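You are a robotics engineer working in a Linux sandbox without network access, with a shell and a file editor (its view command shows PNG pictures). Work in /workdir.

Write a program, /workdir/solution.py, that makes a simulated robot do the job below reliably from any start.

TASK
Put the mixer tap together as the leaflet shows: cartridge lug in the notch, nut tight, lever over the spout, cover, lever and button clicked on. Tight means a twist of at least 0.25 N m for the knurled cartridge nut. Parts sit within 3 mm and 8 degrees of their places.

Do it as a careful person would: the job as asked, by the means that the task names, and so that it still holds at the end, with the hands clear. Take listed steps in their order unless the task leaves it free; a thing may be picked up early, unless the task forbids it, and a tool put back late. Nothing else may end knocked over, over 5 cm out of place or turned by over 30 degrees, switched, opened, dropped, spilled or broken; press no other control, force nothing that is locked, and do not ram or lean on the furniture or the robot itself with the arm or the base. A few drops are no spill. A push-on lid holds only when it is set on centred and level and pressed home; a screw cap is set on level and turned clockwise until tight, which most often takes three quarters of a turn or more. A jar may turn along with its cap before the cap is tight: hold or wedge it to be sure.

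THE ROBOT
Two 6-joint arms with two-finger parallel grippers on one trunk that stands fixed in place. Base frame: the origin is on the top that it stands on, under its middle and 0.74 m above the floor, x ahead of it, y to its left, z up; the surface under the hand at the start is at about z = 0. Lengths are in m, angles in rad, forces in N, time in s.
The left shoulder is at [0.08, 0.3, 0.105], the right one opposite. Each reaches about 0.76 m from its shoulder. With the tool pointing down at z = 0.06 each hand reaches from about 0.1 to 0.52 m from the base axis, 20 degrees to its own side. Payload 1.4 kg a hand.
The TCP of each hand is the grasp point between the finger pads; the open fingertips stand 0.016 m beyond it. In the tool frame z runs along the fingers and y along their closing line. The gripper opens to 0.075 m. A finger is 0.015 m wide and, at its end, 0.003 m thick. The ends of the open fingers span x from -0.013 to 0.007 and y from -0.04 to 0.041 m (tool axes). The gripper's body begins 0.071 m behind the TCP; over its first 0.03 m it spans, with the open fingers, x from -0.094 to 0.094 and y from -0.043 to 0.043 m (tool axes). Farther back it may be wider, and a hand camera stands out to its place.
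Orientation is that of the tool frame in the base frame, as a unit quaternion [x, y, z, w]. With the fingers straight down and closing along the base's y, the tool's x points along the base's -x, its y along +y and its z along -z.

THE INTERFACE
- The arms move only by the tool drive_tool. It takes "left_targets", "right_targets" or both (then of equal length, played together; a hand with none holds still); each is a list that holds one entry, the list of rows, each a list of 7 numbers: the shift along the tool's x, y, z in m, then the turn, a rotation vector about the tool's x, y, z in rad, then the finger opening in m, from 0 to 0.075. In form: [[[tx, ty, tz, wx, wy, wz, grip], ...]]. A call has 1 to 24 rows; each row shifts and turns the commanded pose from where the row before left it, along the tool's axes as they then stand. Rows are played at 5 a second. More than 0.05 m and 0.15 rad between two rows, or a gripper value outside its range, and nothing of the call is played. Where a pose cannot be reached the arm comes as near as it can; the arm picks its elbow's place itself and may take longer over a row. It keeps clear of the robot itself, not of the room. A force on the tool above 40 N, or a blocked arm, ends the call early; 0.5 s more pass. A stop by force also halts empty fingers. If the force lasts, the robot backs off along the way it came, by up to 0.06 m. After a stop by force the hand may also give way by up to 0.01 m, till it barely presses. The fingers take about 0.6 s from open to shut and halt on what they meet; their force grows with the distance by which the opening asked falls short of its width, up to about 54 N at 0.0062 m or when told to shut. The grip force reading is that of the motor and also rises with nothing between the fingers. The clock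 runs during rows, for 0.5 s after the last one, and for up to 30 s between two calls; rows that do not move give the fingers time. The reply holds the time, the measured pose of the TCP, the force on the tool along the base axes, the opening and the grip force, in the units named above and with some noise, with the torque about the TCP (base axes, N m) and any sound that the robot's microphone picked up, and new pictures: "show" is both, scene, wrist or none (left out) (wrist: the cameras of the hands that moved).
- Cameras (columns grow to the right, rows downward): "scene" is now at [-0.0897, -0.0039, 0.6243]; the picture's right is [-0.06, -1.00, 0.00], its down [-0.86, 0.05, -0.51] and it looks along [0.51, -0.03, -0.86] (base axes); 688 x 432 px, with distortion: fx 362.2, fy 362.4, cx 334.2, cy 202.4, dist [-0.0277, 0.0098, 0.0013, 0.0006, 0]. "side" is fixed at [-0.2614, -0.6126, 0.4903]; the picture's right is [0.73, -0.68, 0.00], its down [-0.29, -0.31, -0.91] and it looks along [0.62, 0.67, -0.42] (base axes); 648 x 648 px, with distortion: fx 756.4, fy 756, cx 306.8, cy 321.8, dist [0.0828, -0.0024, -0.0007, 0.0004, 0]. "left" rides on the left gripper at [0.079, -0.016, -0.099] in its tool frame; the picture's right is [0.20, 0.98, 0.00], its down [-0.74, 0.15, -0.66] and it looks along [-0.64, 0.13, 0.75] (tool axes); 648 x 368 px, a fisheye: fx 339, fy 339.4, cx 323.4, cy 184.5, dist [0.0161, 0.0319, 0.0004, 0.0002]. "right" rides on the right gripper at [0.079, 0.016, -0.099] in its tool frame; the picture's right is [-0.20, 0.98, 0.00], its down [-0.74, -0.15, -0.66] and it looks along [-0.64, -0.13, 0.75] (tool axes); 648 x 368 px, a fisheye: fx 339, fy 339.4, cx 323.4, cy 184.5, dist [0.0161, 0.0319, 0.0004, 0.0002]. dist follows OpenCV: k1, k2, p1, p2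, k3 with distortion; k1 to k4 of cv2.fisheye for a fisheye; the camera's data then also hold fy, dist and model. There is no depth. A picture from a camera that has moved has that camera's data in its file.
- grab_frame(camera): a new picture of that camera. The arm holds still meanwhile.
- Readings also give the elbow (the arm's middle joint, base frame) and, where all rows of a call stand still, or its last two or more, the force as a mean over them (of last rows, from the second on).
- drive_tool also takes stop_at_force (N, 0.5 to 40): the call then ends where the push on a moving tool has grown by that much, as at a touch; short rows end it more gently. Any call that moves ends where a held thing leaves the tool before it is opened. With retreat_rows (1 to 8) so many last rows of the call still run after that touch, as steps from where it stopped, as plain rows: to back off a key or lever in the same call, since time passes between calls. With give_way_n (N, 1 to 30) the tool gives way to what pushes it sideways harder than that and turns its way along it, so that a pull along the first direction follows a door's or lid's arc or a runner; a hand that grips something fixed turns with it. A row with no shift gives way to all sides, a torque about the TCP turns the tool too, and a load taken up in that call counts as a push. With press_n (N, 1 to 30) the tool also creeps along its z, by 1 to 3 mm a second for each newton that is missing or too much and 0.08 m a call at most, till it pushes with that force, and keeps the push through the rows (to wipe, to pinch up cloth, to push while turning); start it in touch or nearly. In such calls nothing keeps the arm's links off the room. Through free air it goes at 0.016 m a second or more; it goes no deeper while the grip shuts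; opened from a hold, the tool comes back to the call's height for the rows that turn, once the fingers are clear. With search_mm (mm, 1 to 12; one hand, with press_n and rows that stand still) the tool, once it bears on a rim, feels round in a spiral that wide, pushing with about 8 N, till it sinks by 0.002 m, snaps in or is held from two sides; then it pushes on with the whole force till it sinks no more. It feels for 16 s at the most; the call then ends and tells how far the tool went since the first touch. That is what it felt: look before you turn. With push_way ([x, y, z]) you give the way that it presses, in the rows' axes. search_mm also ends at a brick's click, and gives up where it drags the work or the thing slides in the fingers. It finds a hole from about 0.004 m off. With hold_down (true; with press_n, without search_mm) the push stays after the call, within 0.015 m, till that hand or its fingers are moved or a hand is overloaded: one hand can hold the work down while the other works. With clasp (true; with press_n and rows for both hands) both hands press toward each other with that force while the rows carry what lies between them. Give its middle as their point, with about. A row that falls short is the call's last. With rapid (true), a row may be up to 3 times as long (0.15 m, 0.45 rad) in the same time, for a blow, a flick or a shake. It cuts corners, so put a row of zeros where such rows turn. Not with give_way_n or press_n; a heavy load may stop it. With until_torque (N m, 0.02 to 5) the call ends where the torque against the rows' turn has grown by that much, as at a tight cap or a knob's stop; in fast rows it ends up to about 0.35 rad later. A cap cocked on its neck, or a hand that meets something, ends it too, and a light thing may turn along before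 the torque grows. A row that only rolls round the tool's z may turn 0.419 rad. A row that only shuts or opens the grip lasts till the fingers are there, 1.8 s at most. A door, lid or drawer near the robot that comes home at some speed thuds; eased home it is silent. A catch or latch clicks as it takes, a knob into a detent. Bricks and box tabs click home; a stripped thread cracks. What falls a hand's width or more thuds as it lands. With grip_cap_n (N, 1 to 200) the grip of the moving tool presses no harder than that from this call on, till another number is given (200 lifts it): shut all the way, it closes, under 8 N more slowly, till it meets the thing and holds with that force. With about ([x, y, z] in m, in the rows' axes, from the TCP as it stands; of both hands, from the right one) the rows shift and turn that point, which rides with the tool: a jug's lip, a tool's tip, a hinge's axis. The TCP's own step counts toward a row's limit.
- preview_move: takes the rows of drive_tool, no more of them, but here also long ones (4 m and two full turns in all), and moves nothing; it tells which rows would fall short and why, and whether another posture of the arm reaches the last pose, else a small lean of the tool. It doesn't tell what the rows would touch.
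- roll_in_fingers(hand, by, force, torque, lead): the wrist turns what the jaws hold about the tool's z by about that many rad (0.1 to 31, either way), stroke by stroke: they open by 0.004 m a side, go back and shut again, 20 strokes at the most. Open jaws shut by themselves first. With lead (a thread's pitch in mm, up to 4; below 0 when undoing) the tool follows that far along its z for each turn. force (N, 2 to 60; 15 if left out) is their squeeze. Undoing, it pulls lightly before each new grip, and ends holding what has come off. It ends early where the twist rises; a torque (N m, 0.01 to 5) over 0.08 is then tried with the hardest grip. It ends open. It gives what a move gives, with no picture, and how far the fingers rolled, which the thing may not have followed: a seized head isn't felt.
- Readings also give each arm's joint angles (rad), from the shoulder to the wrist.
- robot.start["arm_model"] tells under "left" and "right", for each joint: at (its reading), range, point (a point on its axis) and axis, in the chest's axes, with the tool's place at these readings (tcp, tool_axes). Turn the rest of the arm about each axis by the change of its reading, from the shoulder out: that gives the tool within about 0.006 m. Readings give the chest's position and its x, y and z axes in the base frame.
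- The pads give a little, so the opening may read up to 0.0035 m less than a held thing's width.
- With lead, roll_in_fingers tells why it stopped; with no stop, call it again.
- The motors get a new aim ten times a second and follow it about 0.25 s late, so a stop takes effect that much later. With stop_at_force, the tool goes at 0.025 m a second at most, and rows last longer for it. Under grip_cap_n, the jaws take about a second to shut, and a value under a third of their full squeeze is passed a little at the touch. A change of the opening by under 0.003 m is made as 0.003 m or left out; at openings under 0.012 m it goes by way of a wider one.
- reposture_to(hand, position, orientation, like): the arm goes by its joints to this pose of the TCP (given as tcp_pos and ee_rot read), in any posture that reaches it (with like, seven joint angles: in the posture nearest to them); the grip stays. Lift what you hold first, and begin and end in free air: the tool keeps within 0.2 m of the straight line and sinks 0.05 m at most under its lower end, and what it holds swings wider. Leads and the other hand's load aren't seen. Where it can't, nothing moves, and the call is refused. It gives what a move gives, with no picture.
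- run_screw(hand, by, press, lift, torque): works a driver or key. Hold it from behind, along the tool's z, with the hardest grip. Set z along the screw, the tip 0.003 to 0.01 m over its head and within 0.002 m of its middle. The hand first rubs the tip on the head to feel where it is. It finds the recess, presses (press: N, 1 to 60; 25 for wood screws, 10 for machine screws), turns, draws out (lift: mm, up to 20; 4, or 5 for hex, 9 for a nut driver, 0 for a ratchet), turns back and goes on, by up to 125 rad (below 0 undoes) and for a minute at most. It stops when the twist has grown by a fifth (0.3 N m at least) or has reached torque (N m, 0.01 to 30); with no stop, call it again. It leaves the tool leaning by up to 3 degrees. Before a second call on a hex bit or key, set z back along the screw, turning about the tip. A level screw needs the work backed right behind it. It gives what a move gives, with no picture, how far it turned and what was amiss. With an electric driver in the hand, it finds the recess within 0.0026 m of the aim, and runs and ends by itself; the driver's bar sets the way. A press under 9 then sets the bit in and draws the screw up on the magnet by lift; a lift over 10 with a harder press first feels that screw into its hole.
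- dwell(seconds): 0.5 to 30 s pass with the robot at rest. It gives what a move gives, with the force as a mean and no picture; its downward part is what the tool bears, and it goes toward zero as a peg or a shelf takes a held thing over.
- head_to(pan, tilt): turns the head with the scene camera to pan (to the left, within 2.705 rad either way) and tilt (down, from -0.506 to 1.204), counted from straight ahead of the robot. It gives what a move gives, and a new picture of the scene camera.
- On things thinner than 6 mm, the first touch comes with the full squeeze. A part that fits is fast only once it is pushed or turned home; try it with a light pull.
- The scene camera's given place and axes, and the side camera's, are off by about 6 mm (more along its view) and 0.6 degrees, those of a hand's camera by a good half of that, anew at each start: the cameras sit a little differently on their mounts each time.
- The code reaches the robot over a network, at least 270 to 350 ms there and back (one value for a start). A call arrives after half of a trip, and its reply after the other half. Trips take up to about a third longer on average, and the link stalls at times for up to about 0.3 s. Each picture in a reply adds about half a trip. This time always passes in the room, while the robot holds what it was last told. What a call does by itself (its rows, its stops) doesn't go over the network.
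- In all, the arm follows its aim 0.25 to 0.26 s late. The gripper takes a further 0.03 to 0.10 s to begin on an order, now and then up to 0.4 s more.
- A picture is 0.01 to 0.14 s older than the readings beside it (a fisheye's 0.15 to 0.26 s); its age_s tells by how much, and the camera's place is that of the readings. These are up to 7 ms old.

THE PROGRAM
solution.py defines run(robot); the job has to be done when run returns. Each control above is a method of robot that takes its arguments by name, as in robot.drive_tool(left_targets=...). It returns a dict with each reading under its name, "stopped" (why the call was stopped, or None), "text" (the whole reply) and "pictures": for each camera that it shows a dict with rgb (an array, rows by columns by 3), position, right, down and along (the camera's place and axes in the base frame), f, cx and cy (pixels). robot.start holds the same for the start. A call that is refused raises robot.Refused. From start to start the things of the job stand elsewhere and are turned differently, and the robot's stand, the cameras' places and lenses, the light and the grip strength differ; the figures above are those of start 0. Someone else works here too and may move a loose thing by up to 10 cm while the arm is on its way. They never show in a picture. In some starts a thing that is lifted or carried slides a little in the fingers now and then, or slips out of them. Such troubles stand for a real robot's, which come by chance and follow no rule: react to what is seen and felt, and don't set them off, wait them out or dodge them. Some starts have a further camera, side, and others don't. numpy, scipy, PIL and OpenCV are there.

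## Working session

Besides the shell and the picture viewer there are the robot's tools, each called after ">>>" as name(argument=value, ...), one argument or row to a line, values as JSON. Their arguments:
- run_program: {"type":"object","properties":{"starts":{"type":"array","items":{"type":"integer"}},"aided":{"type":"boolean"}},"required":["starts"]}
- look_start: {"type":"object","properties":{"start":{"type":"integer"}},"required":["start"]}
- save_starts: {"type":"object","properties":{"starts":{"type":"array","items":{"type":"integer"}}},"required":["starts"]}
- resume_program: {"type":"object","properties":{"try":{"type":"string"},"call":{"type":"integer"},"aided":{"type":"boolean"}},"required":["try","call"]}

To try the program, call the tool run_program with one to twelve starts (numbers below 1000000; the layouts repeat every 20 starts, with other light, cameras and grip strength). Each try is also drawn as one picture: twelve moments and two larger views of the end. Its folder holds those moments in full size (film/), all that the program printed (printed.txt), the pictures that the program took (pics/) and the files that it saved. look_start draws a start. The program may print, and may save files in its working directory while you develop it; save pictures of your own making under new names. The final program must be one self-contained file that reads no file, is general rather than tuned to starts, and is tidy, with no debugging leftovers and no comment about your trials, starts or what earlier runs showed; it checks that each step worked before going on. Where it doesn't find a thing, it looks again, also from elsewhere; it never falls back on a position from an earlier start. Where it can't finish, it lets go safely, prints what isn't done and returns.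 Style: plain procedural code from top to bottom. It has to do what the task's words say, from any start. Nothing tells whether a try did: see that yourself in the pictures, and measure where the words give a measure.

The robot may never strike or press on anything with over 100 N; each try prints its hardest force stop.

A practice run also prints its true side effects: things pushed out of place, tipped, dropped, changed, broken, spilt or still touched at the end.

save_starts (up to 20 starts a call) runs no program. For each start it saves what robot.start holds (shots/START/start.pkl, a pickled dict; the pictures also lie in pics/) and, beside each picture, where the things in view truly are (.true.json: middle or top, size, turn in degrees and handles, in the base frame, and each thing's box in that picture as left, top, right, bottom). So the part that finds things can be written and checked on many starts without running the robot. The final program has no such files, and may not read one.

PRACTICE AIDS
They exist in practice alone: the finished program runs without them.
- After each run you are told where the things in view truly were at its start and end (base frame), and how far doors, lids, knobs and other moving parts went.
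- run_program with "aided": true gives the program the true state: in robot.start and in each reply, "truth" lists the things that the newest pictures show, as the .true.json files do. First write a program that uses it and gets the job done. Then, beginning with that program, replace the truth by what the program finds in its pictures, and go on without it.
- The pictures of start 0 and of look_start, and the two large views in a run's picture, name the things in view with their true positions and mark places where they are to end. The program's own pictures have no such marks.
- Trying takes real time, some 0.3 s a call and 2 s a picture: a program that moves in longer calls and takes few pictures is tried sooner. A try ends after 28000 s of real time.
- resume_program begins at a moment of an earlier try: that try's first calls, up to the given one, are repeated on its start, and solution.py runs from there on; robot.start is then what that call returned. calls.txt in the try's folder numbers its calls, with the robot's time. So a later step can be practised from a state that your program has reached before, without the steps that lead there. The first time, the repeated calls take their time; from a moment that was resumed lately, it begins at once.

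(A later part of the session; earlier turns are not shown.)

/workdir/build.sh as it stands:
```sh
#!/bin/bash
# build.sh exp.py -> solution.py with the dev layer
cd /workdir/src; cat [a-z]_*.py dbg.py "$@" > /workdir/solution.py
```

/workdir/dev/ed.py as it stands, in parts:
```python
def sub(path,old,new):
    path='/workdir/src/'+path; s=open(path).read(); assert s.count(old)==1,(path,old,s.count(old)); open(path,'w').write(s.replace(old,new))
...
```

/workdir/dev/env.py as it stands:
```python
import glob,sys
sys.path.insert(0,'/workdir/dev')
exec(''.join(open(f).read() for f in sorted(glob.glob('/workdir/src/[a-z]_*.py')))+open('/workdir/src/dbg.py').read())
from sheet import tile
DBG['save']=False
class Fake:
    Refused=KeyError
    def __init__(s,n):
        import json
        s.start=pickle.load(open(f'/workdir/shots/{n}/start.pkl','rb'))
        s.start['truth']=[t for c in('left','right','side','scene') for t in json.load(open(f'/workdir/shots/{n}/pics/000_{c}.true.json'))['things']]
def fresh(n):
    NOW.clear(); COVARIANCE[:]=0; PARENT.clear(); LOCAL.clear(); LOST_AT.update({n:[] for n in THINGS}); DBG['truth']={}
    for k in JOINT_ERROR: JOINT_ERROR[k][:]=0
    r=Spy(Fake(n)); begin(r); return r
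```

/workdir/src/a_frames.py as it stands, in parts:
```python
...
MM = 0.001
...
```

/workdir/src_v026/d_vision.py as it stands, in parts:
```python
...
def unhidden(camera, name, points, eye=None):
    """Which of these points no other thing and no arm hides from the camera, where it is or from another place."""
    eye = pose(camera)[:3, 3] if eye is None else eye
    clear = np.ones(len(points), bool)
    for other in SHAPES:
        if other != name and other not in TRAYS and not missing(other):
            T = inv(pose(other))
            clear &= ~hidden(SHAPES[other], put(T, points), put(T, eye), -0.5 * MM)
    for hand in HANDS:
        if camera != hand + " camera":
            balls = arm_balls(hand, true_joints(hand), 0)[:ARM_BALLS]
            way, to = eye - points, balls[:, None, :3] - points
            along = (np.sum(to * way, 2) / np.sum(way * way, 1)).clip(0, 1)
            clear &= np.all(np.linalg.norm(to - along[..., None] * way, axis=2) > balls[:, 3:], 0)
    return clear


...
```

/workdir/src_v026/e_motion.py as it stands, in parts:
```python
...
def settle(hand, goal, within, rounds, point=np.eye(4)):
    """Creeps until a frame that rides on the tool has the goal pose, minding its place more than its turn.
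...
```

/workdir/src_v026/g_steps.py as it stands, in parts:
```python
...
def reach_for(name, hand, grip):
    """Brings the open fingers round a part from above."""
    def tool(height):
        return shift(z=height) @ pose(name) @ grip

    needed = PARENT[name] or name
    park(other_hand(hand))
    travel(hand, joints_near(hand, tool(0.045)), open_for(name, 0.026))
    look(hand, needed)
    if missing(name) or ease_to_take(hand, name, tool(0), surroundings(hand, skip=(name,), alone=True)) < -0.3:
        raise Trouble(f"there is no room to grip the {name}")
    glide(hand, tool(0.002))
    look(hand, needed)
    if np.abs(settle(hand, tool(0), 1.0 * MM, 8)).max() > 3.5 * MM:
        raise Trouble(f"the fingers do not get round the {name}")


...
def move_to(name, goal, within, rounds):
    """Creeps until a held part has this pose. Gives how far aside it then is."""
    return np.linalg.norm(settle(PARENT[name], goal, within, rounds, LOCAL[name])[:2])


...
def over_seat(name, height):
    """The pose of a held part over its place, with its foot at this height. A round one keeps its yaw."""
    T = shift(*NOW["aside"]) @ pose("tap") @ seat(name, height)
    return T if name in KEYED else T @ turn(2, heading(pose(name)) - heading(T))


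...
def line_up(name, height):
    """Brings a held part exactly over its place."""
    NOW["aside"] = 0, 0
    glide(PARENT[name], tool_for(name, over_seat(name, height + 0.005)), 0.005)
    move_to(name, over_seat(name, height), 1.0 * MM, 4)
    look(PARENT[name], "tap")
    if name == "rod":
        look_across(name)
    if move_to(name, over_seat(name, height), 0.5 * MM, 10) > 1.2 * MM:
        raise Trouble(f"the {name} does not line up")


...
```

```bash
cd /workdir; cat dev/calls.py; for s in 46 53 58 47; do echo == $s; grep -n -B8 -A2 "TROUBLE" runs/026_start$s/log.txt | cut -c1-200 | grep -B8 -A2 "line up\|get round" ; done
```

```text
exec(open("/workdir/dev/env.py").read())
run,a,b,hand=sys.argv[1],int(sys.argv[2]),int(sys.argv[3]),sys.argv[4]
log=pickle.load(open(f'/workdir/runs/{run}/log.pkl','rb'))
pk={}
for f in sorted(glob.glob(f'/workdir/runs/{run}/dbg/*.pkl')):
    k=int(f[-7:-4]); 
    s=pickle.load(open(f,'rb'))['state']
    if s['calls']>b+5: break
    if s['calls']>=a-30: pk[s['calls']]=s
restore(pk[max([c for c in pk if c<=a] or [min(pk)])])
for e in log:
    if a<=e['call']<=b and 'time_s' in e['r']:
        if e['call']-1 in pk: restore(pk[e['call']-1])
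        r=e['r']; take_reply(r); q=NOW[hand+' joints']; rows=e['k'].get(hand+'_targets',[[]])[0]
        cl=clearance(hand,true_joints(hand),NOW[hand+' opening'],surroundings(hand),None)
        print(e['call'],e['n'][:5],len(rows),f"t{r['time_s']:.0f}",(q/DEG).round(1),'tcp',(pose(hand)[:3,3]*1000).round(1),'F',r[hand+'_wrist_force'],'w',r[hand+'_gripper_width'],'g',r[hand+'_grasp_force'],'cl',round(cl.min()*1000),cl.argmin(),{k:v for k,v in e['k'].items() if 'targets' not in k and k not in('position','like','orientation')} or '')
== 46
165-c270     grip lever left lean 40 yaw -10
166-c274     pic 51 left 0.1s: right t 0.81/58|tap 0.61/78|cover 0.73/30|lever 0.63/99 e[ 1.  -0.6 -0.3] y-0 t0/0
167-c276     pic 52 left 0.1s: right t 0.83/55|tap 0.56/68|lever 0.64/108 e[ 1.  -0.6 -0.2] y0 t0/0|button 0.78/65
168-c283     pic 53 left 0.2s: right t 0.79/50|tap 0.65/78|cover 0.72/30|button 0.78/46|rod 0.73/11|lever 0.71/92 e[ 0.8 -0.1  0.5] y0 t1/1
169-c286   BADFIT lever  e[-0.2 -1.2  4.3] y-0 t1/3 pic 54
170-c286   pic 54 left 0.2s: right t 0.84/49|cover 0.64/53|button 0.71/65|rod 0.77/66|lever 0.66/95 e[-0.2 -1.2  4.3] y-0 t1/3
171-c286   line_up lever 0.158
172-c290     pic 55 left 0.2s: right t 0.84/65|cover 0.68/47|button 0.68/65|rod 0.74/66|lever 0.68/94 e[-0.4 -1.   2.6] y-0 t0/2
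173:c300   TROUBLE fit_part lever the lever does not line up
174-c300 back_off left
175-c302 back_off right
== 53
351-c555     pic 68 right 0.1s: right t 0.83/30|rod 0.74/64 e[-0.5 -0.3  0.2] t0/0
352-c560     pic 69 right 0.2s: rod 0.78/68 e[-0.8 -0.8 -0.5] t0/0
353-c562   pic 70 right 0.2s: left tr 0.80/13|right t 0.81/17|lever 0.71/34|button 0.76/55|rod 0.81/36 e[0.3 0.2 0. ] t0/0
354-c562   line_up rod 0.07600000000000001
355-c568     pic 71 right 0.2s: left tr 0.80/20|right t 0.80/18|lever 0.76/56|button 0.76/64|rod 0.79/15 e[ 0.4 -0.3  0.2] t0/0
356-c568     look_across rod
357-c571       pic 72 left 0.3s: left tr 0.49/13|right t 0.78/23|tap 0.56/181|cover 0.60/82|lever 0.63/34|rod 0.63/49 e[-0.3 -0.5  0.7] t1/0
358-c573     -> rel [-43.3  -0.6  74.8] tilt 0.5 yaw 80.0 F [0.5, 0.4, 1.8] w 0.0125
359:c583   TROUBLE fit_part rod the rod does not line up
360-c583 back_off left
361-c583 back_off right
--
363-c585 fit_part rod
364-c586   pic 73 scene 0.1s: left tr 0.83/96|right t 0.83/47|tap 0.77/170|cover 0.73/62|lever 0.81/87
365-c588   pic 74 right 0.2s: left tr 0.81/21|right t 0.76/18|lever 0.72/53|button 0.75/64|rod 0.79/29 e[-2.2 -1.9  0.7] t2/2
366-c588   line_up rod 0.07600000000000001
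367-c592     pic 75 right 0.2s: left tr 0.80/19|right t 0.79/16|lever 0.72/50|button 0.74/53|rod 0.80/26 e[ 0.1 -0.1  0.6] t0/0
368-c592     look_across rod
369-c595       pic 76 left 0.3s: left tr 0.47/14|right t 0.77/30|tap 0.60/190|cover 0.65/92|lever 0.57/45|rod 0.59/69 e[0.  0.5 1.2] t0/1
370-c597     -> rel [-47.   -2.1  83.7] tilt 0.7 yaw 80.0 F [-2.9, -1.9, -3.2] w 0.0125
371:c607   TROUBLE fit_part rod the rod does not line up
372-c607 back_off left
373-c607 back_off right
== 58
45-c59     -> [0.262, 0.257, 0.005] yaw 88 tilt 1
46-c59     grip cartridge left lean 24 yaw -112
47-c62     pic 17 left 0.2s: left tr 0.77/59|right t 0.64/16|tap 0.56/166|cartrid 0.78/114 e[ 1.2  1.2 -0. ] y-2 t0/0|nut 0.83/76
48-c64     pic 18 left 0.1s: left tr 0.81/52|right t 0.81/21|tap 0.62/116|cartrid 0.73/114 e[1.  1.1 0. ] y-2 t0/0|nut 0.80/76
49-c71     pic 19 left 0.3s: left tr 0.77/53|right t 0.83/37|tap 0.52/85|nut 0.83/76|cover 0.64/39|cartrid 0.74/91 e[0.7 0.4 0.5] y-2 t1/0
50-c74   pic 20 left 0.2s: left tr 0.84/60|right t 0.81/22|tap 0.68/106 e[ 0.2  0.4 -0.1] y-1 t0/0|seal 0.69/19|nut 0.81/76|cover 0.74/76|cartrid 0.75/91 e[-0.3  0.1  0.4] y-1 t1/1
51-c74   line_up cartridge 0.116
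52-c78     pic 21 left 0.2s: left tr 0.84/60|right t 0.80/22|tap 0.63/118 e[ 0.2  0.4 -0.1] y-1 t0/0|nut 0.76/76|cover 0.72/88|cartrid 0.75/92 e[-0.2  0.6  0.3] y-0 t0/1
53:c88   TROUBLE fit_part cartridge the cartridge does not line up
54-c88 back_off left
55-c90 back_off right
== 47
313-c410 nut turns 2.99 twist 0.54
314-c410 == fit_part('cover',): sim 665s real 1072s cpu 39s pics 53
315-c410 fit_part cover
316-c411   pic 53 scene 0.1s: left tr 0.84/96|right t 0.84/47|tap 0.79/232|cartrid 0.81/47|nut 0.79/57|cover 0.78/140 e[-0.5 -1.  -0.1] t0/0|lever 0.78/121
317-c411   fetch cover
318-c411     grip cover right lean 20 yaw -0
319-c413     pic 54 right 0.2s: right t 0.84/42|tap 0.68/74|cover 0.79/132 e[-0.3 -1.  -0.1] t0/0|rod 0.76/56
320-c415     pic 55 right 0.2s: right t 0.79/26|tap 0.44/34|cover 0.77/128 e[-0.1 -1.1 -0.1] t0/0|rod 0.78/12
321:c423   TROUBLE fit_part cover the fingers do not get round the cover
322-c423 back_off left
323-c423 back_off right
```

```bash
cd /workdir; python3 dev/calls.py 026_start46 286 301 left | cut -c1-170; python3 dev/calls.py 026_start53 573 584 right| cut -c1-170;python3 dev/calls.py 026_start53 592 608 right| cut -c1-170; python3 dev/calls.py 026_start58 74 89 left| cut -c1-170; python3 dev/calls.py 026_start47 413 424 right| cut -c1-170
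```

```text
287 drive 5 t534 [-46.7   7.3  83.9  76.8 -38.  -75.1] tcp [243.3  16.2 187. ] F [1.2, -0.1, -0.9] w 0.0408 g 56.7 cl 19 8 
288 drive 2 t536 [-47.    7.3  85.3  75.9 -38.  -75.3] tcp [241.6  16.  180.9] F [-0.5, 0.4, -0.7] w 0.0408 g 57.2 cl 12 8 
289 drive 2 t537 [-47.1   6.9  85.3  75.4 -38.  -75.3] tcp [242.1  14.6 183. ] F [0.1, 0.1, -0.3] w 0.0408 g 56.8 cl 15 8 
291 drive 2 t539 [-47.3   6.9  85.4  75.4 -37.8 -75.1] tcp [240.9  14.3 182.4] F [2.2, -1.7, 0.7] w 0.0408 g 56.9 cl 14 8 
292 drive 2 t540 [-47.    6.9  85.5  75.4 -37.5 -75.2] tcp [241.7  15.3 181.5] F [1.0, -0.2, -0.9] w 0.0408 g 57.3 cl 13 8 
293 drive 2 t541 [-46.9   6.6  85.5  75.4 -37.6 -75.1] tcp [241.8  15.9 183.2] F [0.0, 0.4, -1.1] w 0.0408 g 57.2 cl 15 8 
294 drive 2 t543 [-47.2   7.1  85.   75.4 -37.6 -75.1] tcp [242.9  14.  182.7] F [0.5, -0.3, -0.5] w 0.0408 g 57.1 cl 14 8 
295 drive 2 t544 [-47.3   7.1  85.1  75.5 -37.6 -75.1] tcp [242.2  14.3 182.3] F [-1.3, -0.2, -0.8] w 0.0408 g 57.1 cl 14 8 
296 drive 2 t545 [-47.    7.1  85.   75.5 -37.6 -75.1] tcp [242.4  14.3 182.7] F [-1.4, 0.9, -2.3] w 0.0408 g 56.8 cl 14 8 
297 drive 2 t547 [-47.1   7.1  85.   75.5 -37.6 -75.1] tcp [242.4  14.4 182.7] F [0.5, 0.3, -1.8] w 0.0408 g 56.4 cl 14 8 
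298 drive 2 t548 [-47.1   7.1  85.   75.5 -37.6 -75.3] tcp [242.5  14.3 182.7] F [-0.2, 0.2, -2.3] w 0.0408 g 56.2 cl 14 8 
299 drive 2 t549 [-47.    6.7  85.5  75.5 -37.6 -75. ] tcp [241.1  15.7 182.8] F [-0.8, 0.9, -3.0] w 0.0408 g 56.7 cl 14 8 
300 drive 2 t550 [-46.9   7.1  84.9  75.4 -37.6 -75.1] tcp [243.2  13.7 183.5] F [-0.3, 0.5, -1.6] w 0.0408 g 57.1 cl 15 8 
301 drive 2 t552 [-46.9   7.1  84.9  75.4 -37.6 -75.1] tcp [243.5  13.9 183.5] F [-0.1, 0.9, -2.8] w 0.0408 g 57.3 cl 15 8 
573 drive 0 t858 [ 42.2  36.2  46.3  71.4 -15.9 -29.9] tcp [432.    7.2 174.2] F [0.5, 0.4, 1.8] w 0.0125 g 54.8 cl 18 11 
574 drive 2 t860 [ 41.4  36.4  46.   71.6 -15.5 -29.7] tcp [434.6   4.3 174.5] F [-0.3, -1.0, -0.5] w 0.0125 g 54.8 cl 20 11 
575 drive 2 t861 [ 42.1  37.2  43.9  72.5 -15.5 -29.8] tcp [434.4   8.4 177.6] F [0.5, 1.2, -0.3] w 0.0125 g 55.3 cl 22 11 
576 drive 2 t862 [ 41.5  37.4  43.7  73.3 -15.5 -29.8] tcp [434.4   4.7 175.8] F [-2.7, -3.1, -3.4] w 0.0125 g 55.2 cl 20 11 
577 drive 2 t863 [ 42.   37.4  44.7  72.5 -15.5 -29.8] tcp [433.5   6.7 172.1] F [0.4, -0.2, -0.3] w 0.0125 g 54.8 cl 18 11 
578 drive 2 t864 [ 42.   37.2  44.5  72.7 -15.5 -29.8] tcp [433.    6.3 174.6] F [-3.0, -2.4, -2.9] w 0.0125 g 54.6 cl 19 11 
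579 drive 2 t866 [ 42.   37.2  43.9  72.7 -15.5 -29.7] tcp [434.2   7.2 177.8] F [0.0, -0.5, -0.4] w 0.0125 g 55.0 cl 21 11 
580 drive 2 t867 [ 42.   37.7  43.9  73.5 -15.5 -29.8] tcp [432.3   5.5 172.8] F [-1.7, -0.3, -1.6] w 0.0125 g 54.9 cl 17 11 
581 drive 2 t868 [ 42.   37.5  43.9  73.4 -15.5 -29.8] tcp [432.4   5.6 174.3] F [1.8, 1.7, 0.6] w 0.0125 g 55.2 cl 18 11 
582 drive 2 t869 [ 42.   37.1  44.   73.1 -15.5 -29.8] tcp [432.6   5.8 177.2] F [1.3, 0.0, 0.5] w 0.0125 g 55.4 cl 19 11 
583 drive 2 t871 [ 42.   37.1  44.1  72.6 -15.5 -29.8] tcp [434.    7.  177.2] F [-1.9, -2.1, -1.7] w 0.0125 g 54.8 cl 21 11 
584 drive 2 t872 [ 42.   37.1  44.1  72.6 -15.5 -29.8] tcp [434.    7.  177.4] F [2.0, 2.4, 1.4] w 0.0125 g 55.2 cl 21 11 
593 drive 0 t888 [ 41.8  37.3  42.9  73.3 -15.5 -29.7] tcp [433.7   7.4 180.5] F [-3.1, -3.4, -2.3] w 0.0125 g 54.9 cl 22 11 
594 drive 0 t890 [ 41.8  37.3  42.9  73.3 -15.5 -29.7] tcp [433.8   7.4 180.7] F [-3.2, -2.7, -2.1] w 0.0125 g 54.8 cl 22 11 
596 drive 0 t896 [ 41.8  37.3  42.7  73.3 -15.5 -29.7] tcp [434.8   7.6 184.2] F [-2.1, -2.0, -2.6] w 0.0125 g 54.8 cl 24 11 
597 drive 0 t898 [ 41.8  37.3  42.7  73.3 -15.5 -29.7] tcp [434.8   7.6 184.2] F [-2.9, -1.9, -3.2] w 0.0125 g 55.3 cl 24 11 
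598 drive 2 t899 [ 41.9  37.2  42.7  73.3 -15.5 -29.7] tcp [434.7   7.6 184.9] F [1.4, 1.2, 0.5] w 0.0125 g 55.7 cl 25 11 
599 drive 2 t900 [ 42.   37.   43.5  73.  -15.6 -29.8] tcp [434.2   6.7 182.5] F [-0.4, -0.4, -0.7] w 0.0125 g 54.6 cl 23 11 
600 drive 2 t901 [ 42.1  36.7  44.1  72.6 -15.9 -29.8] tcp [434.3   6.  182.5] F [-0.7, 0.3, -0.6] w 0.0125 g 55.1 cl 23 11 
601 drive 2 t902 [ 42.2  36.1  45.7  71.9 -15.9 -29.8] tcp [432.6   5.4 179.3] F [-1.6, -2.4, -3.0] w 0.0125 g 55.1 cl 20 11 
602 drive 2 t904 [ 42.2  36.1  46.2  71.5 -15.9 -29.8] tcp [432.5   5.8 177. ] F [1.2, 1.5, 0.3] w 0.0125 g 55.1 cl 19 11 
603 drive 2 t905 [ 42.2  36.1  46.5  71.1 -15.9 -29.8] tcp [433.2   6.4 175.8] F [0.7, 0.4, -0.7] w 0.0125 g 55.3 cl 20 11 
604 drive 2 t906 [ 42.3  35.8  46.5  71.1 -15.9 -29.8] tcp [432.6   6.6 178.2] F [1.8, 2.6, 1.7] w 0.0125 g 55.0 cl 20 11 
605 drive 2 t908 [ 42.3  35.8  46.7  71.1 -15.9 -29.8] tcp [432.    6.5 177. ] F [0.6, 0.7, 0.0] w 0.0125 g 54.8 cl 19 11 
606 drive 2 t909 [ 42.3  35.8  46.7  71.2 -15.9 -29.8] tcp [431.7   6.1 177. ] F [-1.4, -0.4, -0.9] w 0.0125 g 55.2 cl 19 11 
607 drive 2 t910 [ 42.3  35.8  46.7  70.8 -15.9 -29.8] tcp [433.    7.3 177.6] F [-0.7, 0.0, -1.7] w 0.0125 g 54.8 cl 20 11 
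608 drive 2 t911 [ 42.3  35.8  46.6  70.8 -15.9 -29.8] tcp [433.1   7.4 177.8] F [-1.9, -1.8, -1.9] w 0.0125 g 55.5 cl 20 11 
75 drive 4 t169 [-60.   18.3  73.4  80.4  23.5  67.3] tcp [261.7  -7.9 164.7] F [0.5, -1.8, 0.7] w 0.0231 g 36.2 cl 37 5 
76 drive 2 t170 [-60.1  17.8  74.2  80.   23.8  67.4] tcp [261.6  -6.1 163.7] F [-0.5, 0.0, -0.5] w 0.0231 g 36.0 cl 36 5 
77 drive 2 t171 [-60.2  17.4  75.1  79.2  23.8  67.4] tcp [261.1  -6.3 162.2] F [0.6, 0.3, -0.7] w 0.0231 g 36.5 cl 35 5 
79 drive 2 t173 [-60.3  17.2  75.7  78.7  24.   67. ] tcp [260.3  -6.3 161.5] F [-0.7, 0.7, -0.4] w 0.0231 g 35.8 cl 34 5 
80 drive 2 t174 [-60.3  16.8  76.2  78.3  24.1  67. ] tcp [260.3  -5.9 161.7] F [0.0, 0.6, 0.3] w 0.0231 g 36.2 cl 34 5 
81 drive 2 t176 [-60.3  16.8  76.2  78.3  24.1  67.1] tcp [260.4  -6.  161.7] F [0.0, 0.6, -0.5] w 0.0231 g 36.2 cl 34 5 
82 drive 2 t177 [-60.5  16.8  76.2  78.3  24.1  67.1] tcp [259.5  -6.5 161.8] F [-0.6, 1.0, -0.6] w 0.0231 g 36.9 cl 34 5 
83 drive 2 t178 [-60.   16.8  76.2  78.3  24.1  67.1] tcp [260.8  -5.7 161.9] F [0.3, -0.7, 0.2] w 0.0231 g 36.8 cl 35 5 
84 drive 2 t179 [-60.6  16.9  75.8  78.4  24.1  67.1] tcp [259.3  -7.7 162.9] F [-0.3, 1.3, -1.9] w 0.0231 g 36.2 cl 35 5 
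85 drive 2 t181 [-60.1  17.1  75.8  78.7  24.1  67.1] tcp [260.2  -6.  161.5] F [-0.2, 1.7, -0.6] w 0.0231 g 36.6 cl 34 5 
86 drive 2 t182 [-60.8  17.   75.9  78.6  24.1  67.1] tcp [258.   -7.5 161.4] F [-0.4, -0.7, -0.3] w 0.0231 g 35.6 cl 34 5 
87 drive 2 t183 [-59.9  17.1  75.   78.6  24.1  67. ] tcp [262.8  -7.9 165.4] F [-0.7, 1.4, -0.6] w 0.0231 g 36.4 cl 38 5 
88 drive 2 t184 [-60.2  17.1  75.1  78.5  24.1  67. ] tcp [262.4  -8.1 165. ] F [0.7, -1.3, 0.4] w 0.0231 g 35.7 cl 38 5 
89 drive 2 t185 [-60.1  17.1  75.1  78.6  24.1  67. ] tcp [262.3  -7.8 165.1] F [-0.9, -0.4, -1.2] w 0.0231 g 36.2 cl 38 5 
414 drive 8 t674 [-3.5 24.8 94.8 47.3  2.7  0.6] tcp [ 446.  -319.1   38.3] F [-0.4, 0.3, 0.3] w 0.075 g 0.1 cl 3 10 
416 drive 2 t676 [-4.2 24.7 95.  47.   2.7  0.6] tcp [ 444.9 -323.4   37.7] F [0.4, -0.3, 1.1] w 0.075 g 0.1 cl 2 10 
417 drive 2 t677 [-3.3 24.8 95.6 46.4  2.7  0.5] tcp [ 444.4 -319.    34.8] F [-1.1, 0.3, -0.7] w 0.075 g 0.1 cl 1 10 
418 drive 2 t678 [-4.2 24.7 95.7 46.2  2.7  0.5] tcp [ 444.8 -323.4   35. ] F [-0.1, -0.2, 0.6] w 0.075 g 0.2 cl 1 10 
419 drive 2 t679 [-3.5 24.8 95.6 46.2  2.7  0.5] tcp [ 445.3 -320.2   35. ] F [-1.7, -0.4, -0.7] w 0.075 g 0.0 cl 2 10 
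420 drive 2 t680 [-3.9 24.7 95.7 46.2  2.7  0.4] tcp [ 445.2 -321.3   35.2] F [-1.1, -0.3, -0.1] w 0.075 g 0.0 cl 3 10 
421 drive 2 t682 [-3.9 24.8 95.6 46.2  2.7  0.5] tcp [ 445.2 -321.4   34.9] F [-0.7, 0.0, 0.4] w 0.075 g 0.1 cl 3 10 
422 drive 2 t683 [-3.9 24.7 96.1 46.2  2.7  0.4] tcp [ 442.9 -321.2   33.2] F [-1.1, 0.2, 0.0] w 0.075 g 0.0 cl 3 10 
423 drive 2 t684 [-3.9 24.7 94.8 46.1  2.8  0.4] tcp [ 450.  -321.3   39.6] F [1.0, 0.3, 1.2] w 0.075 g 0.0 cl 5 10 
424 drive 2 t686 [-3.8 24.7 94.8 46.1  2.8  0.4] tcp [ 450.1 -321.4   39.6] F [-0.2, 0.9, -0.3] w 0.075 g 0.0 cl 5 10 
```

```bash
cd /workdir; python3 - <<'E'
import sys; sys.path.insert(0,'dev')
from ed import *
sub('g_steps.py','''    if move_to(name, over_seat(name, height), 0.5 * MM, 10) > 1.2 * MM:
''','''    move_to(name, over_seat(name, height), 0.5 * MM, 10)
    if move_to(name, over_seat(name, height), 1.0 * MM, 6) > 1.2 * MM:
''')
sub('g_steps.py','''    if np.abs(settle(hand, tool(0), 1.0 * MM, 8)).max() > 3.5 * MM:
''','''    settle(hand, tool(0), 1.0 * MM, 8)
    if np.abs(settle(hand, tool(0), 2.5 * MM, 4)).max() > 3.5 * MM:
''')
sub('d_vision.py','''axis=2) > balls[:, 3:], 0)''','''axis=2) > 1.6 * balls[:, 3:], 0)''')
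E
grep -l "slipped out\|left the\|leaves the" runs/*/log.txt | while read f; do echo $f; grep -h -B6 -A1 "slipped out" $f | cut -c1-220 | grep "!\|LOSE\|TROUBLE\|grip"; done; ls runs | tr '\n' ' '; grep -h "SLID" runs/02[2346]*/log.txt | cut -c1-120 | head -40
```

```text
runs/023_start47/log.txt
c52     grip cartridge left lean 30 yaw -82
c64   ! drive_tool heard: thud | stopped in row 6 (left hand): the held thing left the tool; the commanded pose is now the measured one
c64   LOSE cartridge [0.381, 0.023, 0.143] yaw 94 tilt 2 pic 19
c64   TROUBLE fit_part cartridge the cartridge slipped out of the fingers
runs/023_start49/log.txt
c407     grip lever left lean 35 yaw -30
c419     ! drive_tool stopped in row 6 (left hand): the held thing left the tool; the commanded pose is now the measured one
c419     LOSE lever [0.251, -0.226, 0.054] yaw -180 tilt 1 pic 52
c419   TROUBLE fit_part lever the lever slipped out of the fingers
runs/023_start51/log.txt
c63   TROUBLE fit_part cartridge the left arm was stopped (stopped in row 6 (left hand): the held thing left the tool; the commanded pose is now the measured one)
c66   LOSE cartridge [0.284, 0.002, 0.134] yaw -140 tilt 1 pic 19
c66   TROUBLE fit_part cartridge the cartridge slipped out of the fingers
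runs/026_start44/log.txt
c99     grip nut left lean 30 yaw -88
c111     ! drive_tool stopped in row 6 (left hand): the held thing left the tool; the commanded pose is now the measured one
c112     LOSE nut [0.45, 0.195, 0.048] yaw 112 tilt 0 pic 25
c112   TROUBLE fit_part nut the nut slipped out of the fingers
runs/026_start51/log.txt
c85     grip cartridge left lean 20 yaw -80
c92     ! drive_tool stopped in row 5 (left hand): the held thing left the tool; the commanded pose is now the measured one
c93     LOSE cartridge [0.219, 0.217, 0.048] yaw -150 tilt 0 pic 28
c93   TROUBLE fit_part cartridge the cartridge slipped out of the fingers
002_start1 003_start0 004_start0 005_start0 006_start0 007_start0 008_start0 009_start2 010_start2 011_start2 012_start2 013_start2 014_start2 015_start2 016_start12 016_start2 016_start27 016_start36 016_start5 016_start8 017_start0 017_start16 017_start2 017_start9 018_start0 018_start16 018_start2 018_start9 019_start0 019_start16 019_start2 019_start9 020_start0 020_start16 020_start2 020_start3 021_start0 021_start16 021_start2 021_start3 022_start0 023_start41 023_start44 023_start45 023_start46 023_start47 023_start48 023_start49 023_start50 023_start51 023_start52 023_start53 023_start54 024_start0 024_start1 024_start2 024_start3 025_start1 025_start12 025_start15 025_start2 025_start5 025_start8 026_start16 026_start3 026_start44 026_start46 026_start47 026_start51 026_start52 026_start53 026_start55 026_start57 026_start58 026_start59 c304     SLID lever [ 0.2  1.1  0.4 -2.1 -0.3 -3.6] 0.68 pic 53
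c457   SLID lever [0. 0. 0. 0. 0. 0.] 0.48 pic 62
c66     SLID seal [ 2.1  0.1  2.2 -0.1  2.4  0. ] 0.75 pic 19
c288     SLID lever [0. 0. 0. 0. 0. 0.] 0.55 pic 53
c290   SLID lever [-1.   0.6  0.3  1.6 -3.2  3.4] 0.68 pic 54
c410     SLID button [-2.8  0.2 -0.6  0.3  0.1 -0.2] 0.78 pic 70
c136   SLID nut [ 0.9 -0.1  3.9  0.2 -3.5 -0.2] 0.80 pic 38
c299     SLID lever [0. 0. 0. 0. 0. 0.] 0.50 pic 55
c317   SLID lever [0. 0. 0. 0. 0. 0.] 0.50 pic 59
c321     SLID lever [0. 0. 0. 0. 0. 0.] 0.51 pic 60
```

```bash
cd /workdir; grep -h DROPPED runs/02[45]*/log.txt | cut -c1-130 | sed 's/^c[0-9]* *DROPPED//' | sort; for r in 023_start47 023_start51; do grep -A12 "slipped out" runs/$r/log.txt | cut -c1-170 | head -16; done
```

```text
 button 0.36 [0.242, -0.263, 0.011] [0.005, 0.016] tilt 0 yaw -70.0 pics 21 21
 button 0.38 [0.245, -0.267, 0.011] [0.005, 0.016] tilt 0 yaw -89.0 pics 21 21
 button 0.54 [0.384, -0.182, 0.011] [0.005, 0.016] tilt 180 yaw 172.0 pics 21 21
 button 0.60 [0.426, -0.272, 0.014] [0.001, 0.028] tilt 90 yaw -123.0 pics 21 21
 button 0.64 [0.305, -0.216, 0.011] [0.005, 0.016] tilt 0 yaw -94.0 pics 21 21
 cover 0.18 [0.345, -0.224, 0.024] [0.005, 0.042] tilt 0 yaw -91.0 pics 26 26
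 cover 0.35 [0.322, -0.154, 0.027] [-0.003, 0.057] tilt 19 yaw -62.0 pics 26 26
 cover 0.60 [0.262, -0.154, 0.027] [-0.003, 0.057] tilt 19 yaw 30.0 pics 26 26
 cover 0.70 [0.356, -0.142, 0.022] [-0.007, 0.051] tilt 163 yaw -51.0 pics 26 26
 lever 0.56 [0.275, -0.166, 0.029] [0.003, 0.054] tilt 12 yaw -121.0 pics 31 31
 lever 0.61 [0.249, -0.072, 0.016] [0.0, 0.031] tilt 0 yaw -91.0 pics 24 24
 lever 0.67 [0.364, -0.167, 0.022] [-0.011, 0.055] tilt 19 yaw 37.0 pics 31 31
 nut 0.19 [0.349, 0.19, 0.017] [0.005, 0.029] tilt 0 yaw -90.0 pics 33 33
 nut 0.24 [0.347, 0.191, 0.017] [0.005, 0.029] tilt 0 yaw -90.0 pics 30 30
 nut 0.40 [0.354, 0.216, 0.017] [0.005, 0.029] tilt 0 yaw -86.0 pics 29 29
 nut 0.48 [0.477, 0.172, 0.017] [0.005, 0.029] tilt 180 yaw 129.0 pics 36 36
 nut 0.62 [0.335, 0.028, 0.025] [-0.005, 0.056] tilt 90 yaw 106.0 pics 33 33
 nut 0.66 [0.442, 0.156, 0.021] [0.003, 0.039] tilt 9 yaw 130.0 pics 36 36
 rod 0.18 [0.359, -0.306, 0.053] [0.005, 0.101] tilt 2 yaw -90.0 pics 11 16
 rod 0.23 [0.359, -0.304, 0.053] [0.005, 0.101] tilt 3 yaw -94.0 pics 11 16
 rod 0.48 [0.422, -0.121, 0.005] [-0.007, 0.018] tilt 87 yaw 62.0 pics 11 16
 rod 0.59 [0.364, -0.185, 0.013] [0.003, 0.023] tilt 91 yaw -79.0 pics 11 16
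 rod 0.72 [0.229, -0.113, 0.005] [-0.005, 0.016] tilt 87 yaw -39.0 pics 11 16
 rod 0.74 [0.311, -0.117, 0.014] [0.003, 0.024] tilt 92 yaw -53.0 pics 11 16
 seal 0.38 [0.212, 0.15, 0.011] [0.005, 0.017] tilt 0 yaw -97.0 pics 38 38
 seal 0.43 [0.237, 0.173, 0.011] [0.005, 0.017] tilt 180 yaw -142.0 pics 41 41
 seal 0.53 [0.306, 0.084, 0.006] [0.0, 0.012] tilt 180 yaw -85.0 pics 41 41
 seal 0.62 [0.235, 0.076, 0.006] [0.0, 0.012] tilt 180 yaw -10.0 pics 35 35
 seal 0.71 [0.227, 0.075, 0.028] [0.022, 0.034] tilt 0 yaw -46.0 pics 38 38
c64   TROUBLE fit_part cartridge the cartridge slipped out of the fingers
c64 back_off
c64 == fit_part('cartridge',): sim 148s real 216s cpu 25s pics 20
c64 fit_part cartridge
c65   pic 20 scene 0.3s: left tr 0.84/96|right t 0.85/96|tap 0.80/307|seal 0.52/27|nut 0.78/76|cover 0.80/139|lever 0.78/142|button 0.73/65|rod 0.82/64
c68   pic 21 left 2.2s: left tr 0.79/67|right t 0.85/60|tap 0.75/224|nut 0.77/43|cover 0.79/134|lever 0.74/132|button 0.73/65|rod 0.77/66
c70   pic 22 left 1.5s: left tr 0.77/44|right t 0.81/17|tap 0.72/159|nut 0.78/68|cover 0.75/40
c73   pic 23 left 1.5s: left tr 0.82/75|tap 0.70/64|nut 0.79/76
c76   pic 24 left 2.3s: left tr 0.80/59|right t 0.85/61|tap 0.66/117|nut 0.83/60|cover 0.80/134|lever 0.72/111|button 0.73/65|rod 0.79/26
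c80   pic 25 right 1.7s: right t 0.81/63|tap 0.64/13|cover 0.78/136|lever 0.70/139|button 0.75/64|rod 0.75/50
c82   pic 26 right 1.9s: left tr 0.85/54|right t 0.74/37|tap 0.70/254|seal 0.81/31|nut 0.79/76|lever 0.68/141|button 0.77/64
c85   pic 27 left 1.5s: left tr 0.78/58|nut 0.73/40
c88   pic 28 right 1.5s: right t 0.82/59|cover 0.80/34|lever 0.71/135|button 0.76/65|rod 0.74/64
c66   TROUBLE fit_part cartridge the cartridge slipped out of the fingers
c66 back_off
c66 == fit_part('cartridge',): sim 159s real 218s cpu 24s pics 20
c66 fit_part cartridge
c67   pic 20 scene 0.2s: left tr 0.84/88|right t 0.83/93|tap 0.73/204|nut 0.83/76|cover 0.80/143|lever 0.78/142|button 0.75/65|rod 0.79/64
c69   pic 21 left 1.9s: left tr 0.81/20|right t 0.83/58|tap 0.73/234|seal 0.75/19|nut 0.73/27|cover 0.78/95|lever 0.79/27
c71   pic 22 left 2.4s: left tr 0.83/29|right t 0.85/56|tap 0.77/264|seal 0.78/31|cover 0.81/135|lever 0.70/92|button 0.71/38|rod 0.75/66
c74   found cartridge [0.271, 0.252, 0.005] yaw -94 tilt 0  e[ 1.2 -0.3 -0. ] y173 t0/0
c74   pic 23 left 2.0s: left tr 0.81/53|right t 0.65/37|tap 0.75/245|seal 0.63/32|cover 0.78/137|rod 0.79/46
c74   fetch cartridge
c74     find_lug
c76       LOSE cartridge [0.271, 0.252, 0.005] yaw -94 tilt 0 pic 24
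c76       found cartridge [0.354, 0.284, 0.005] yaw -151 tilt 0  e[ 0.8  0.4 -0.1] y93 t0/0
```

```bash
cd /workdir; ./build.sh; python3 -c "import ast;ast.parse(open('solution.py').read())"
```

```text
(no output)
```

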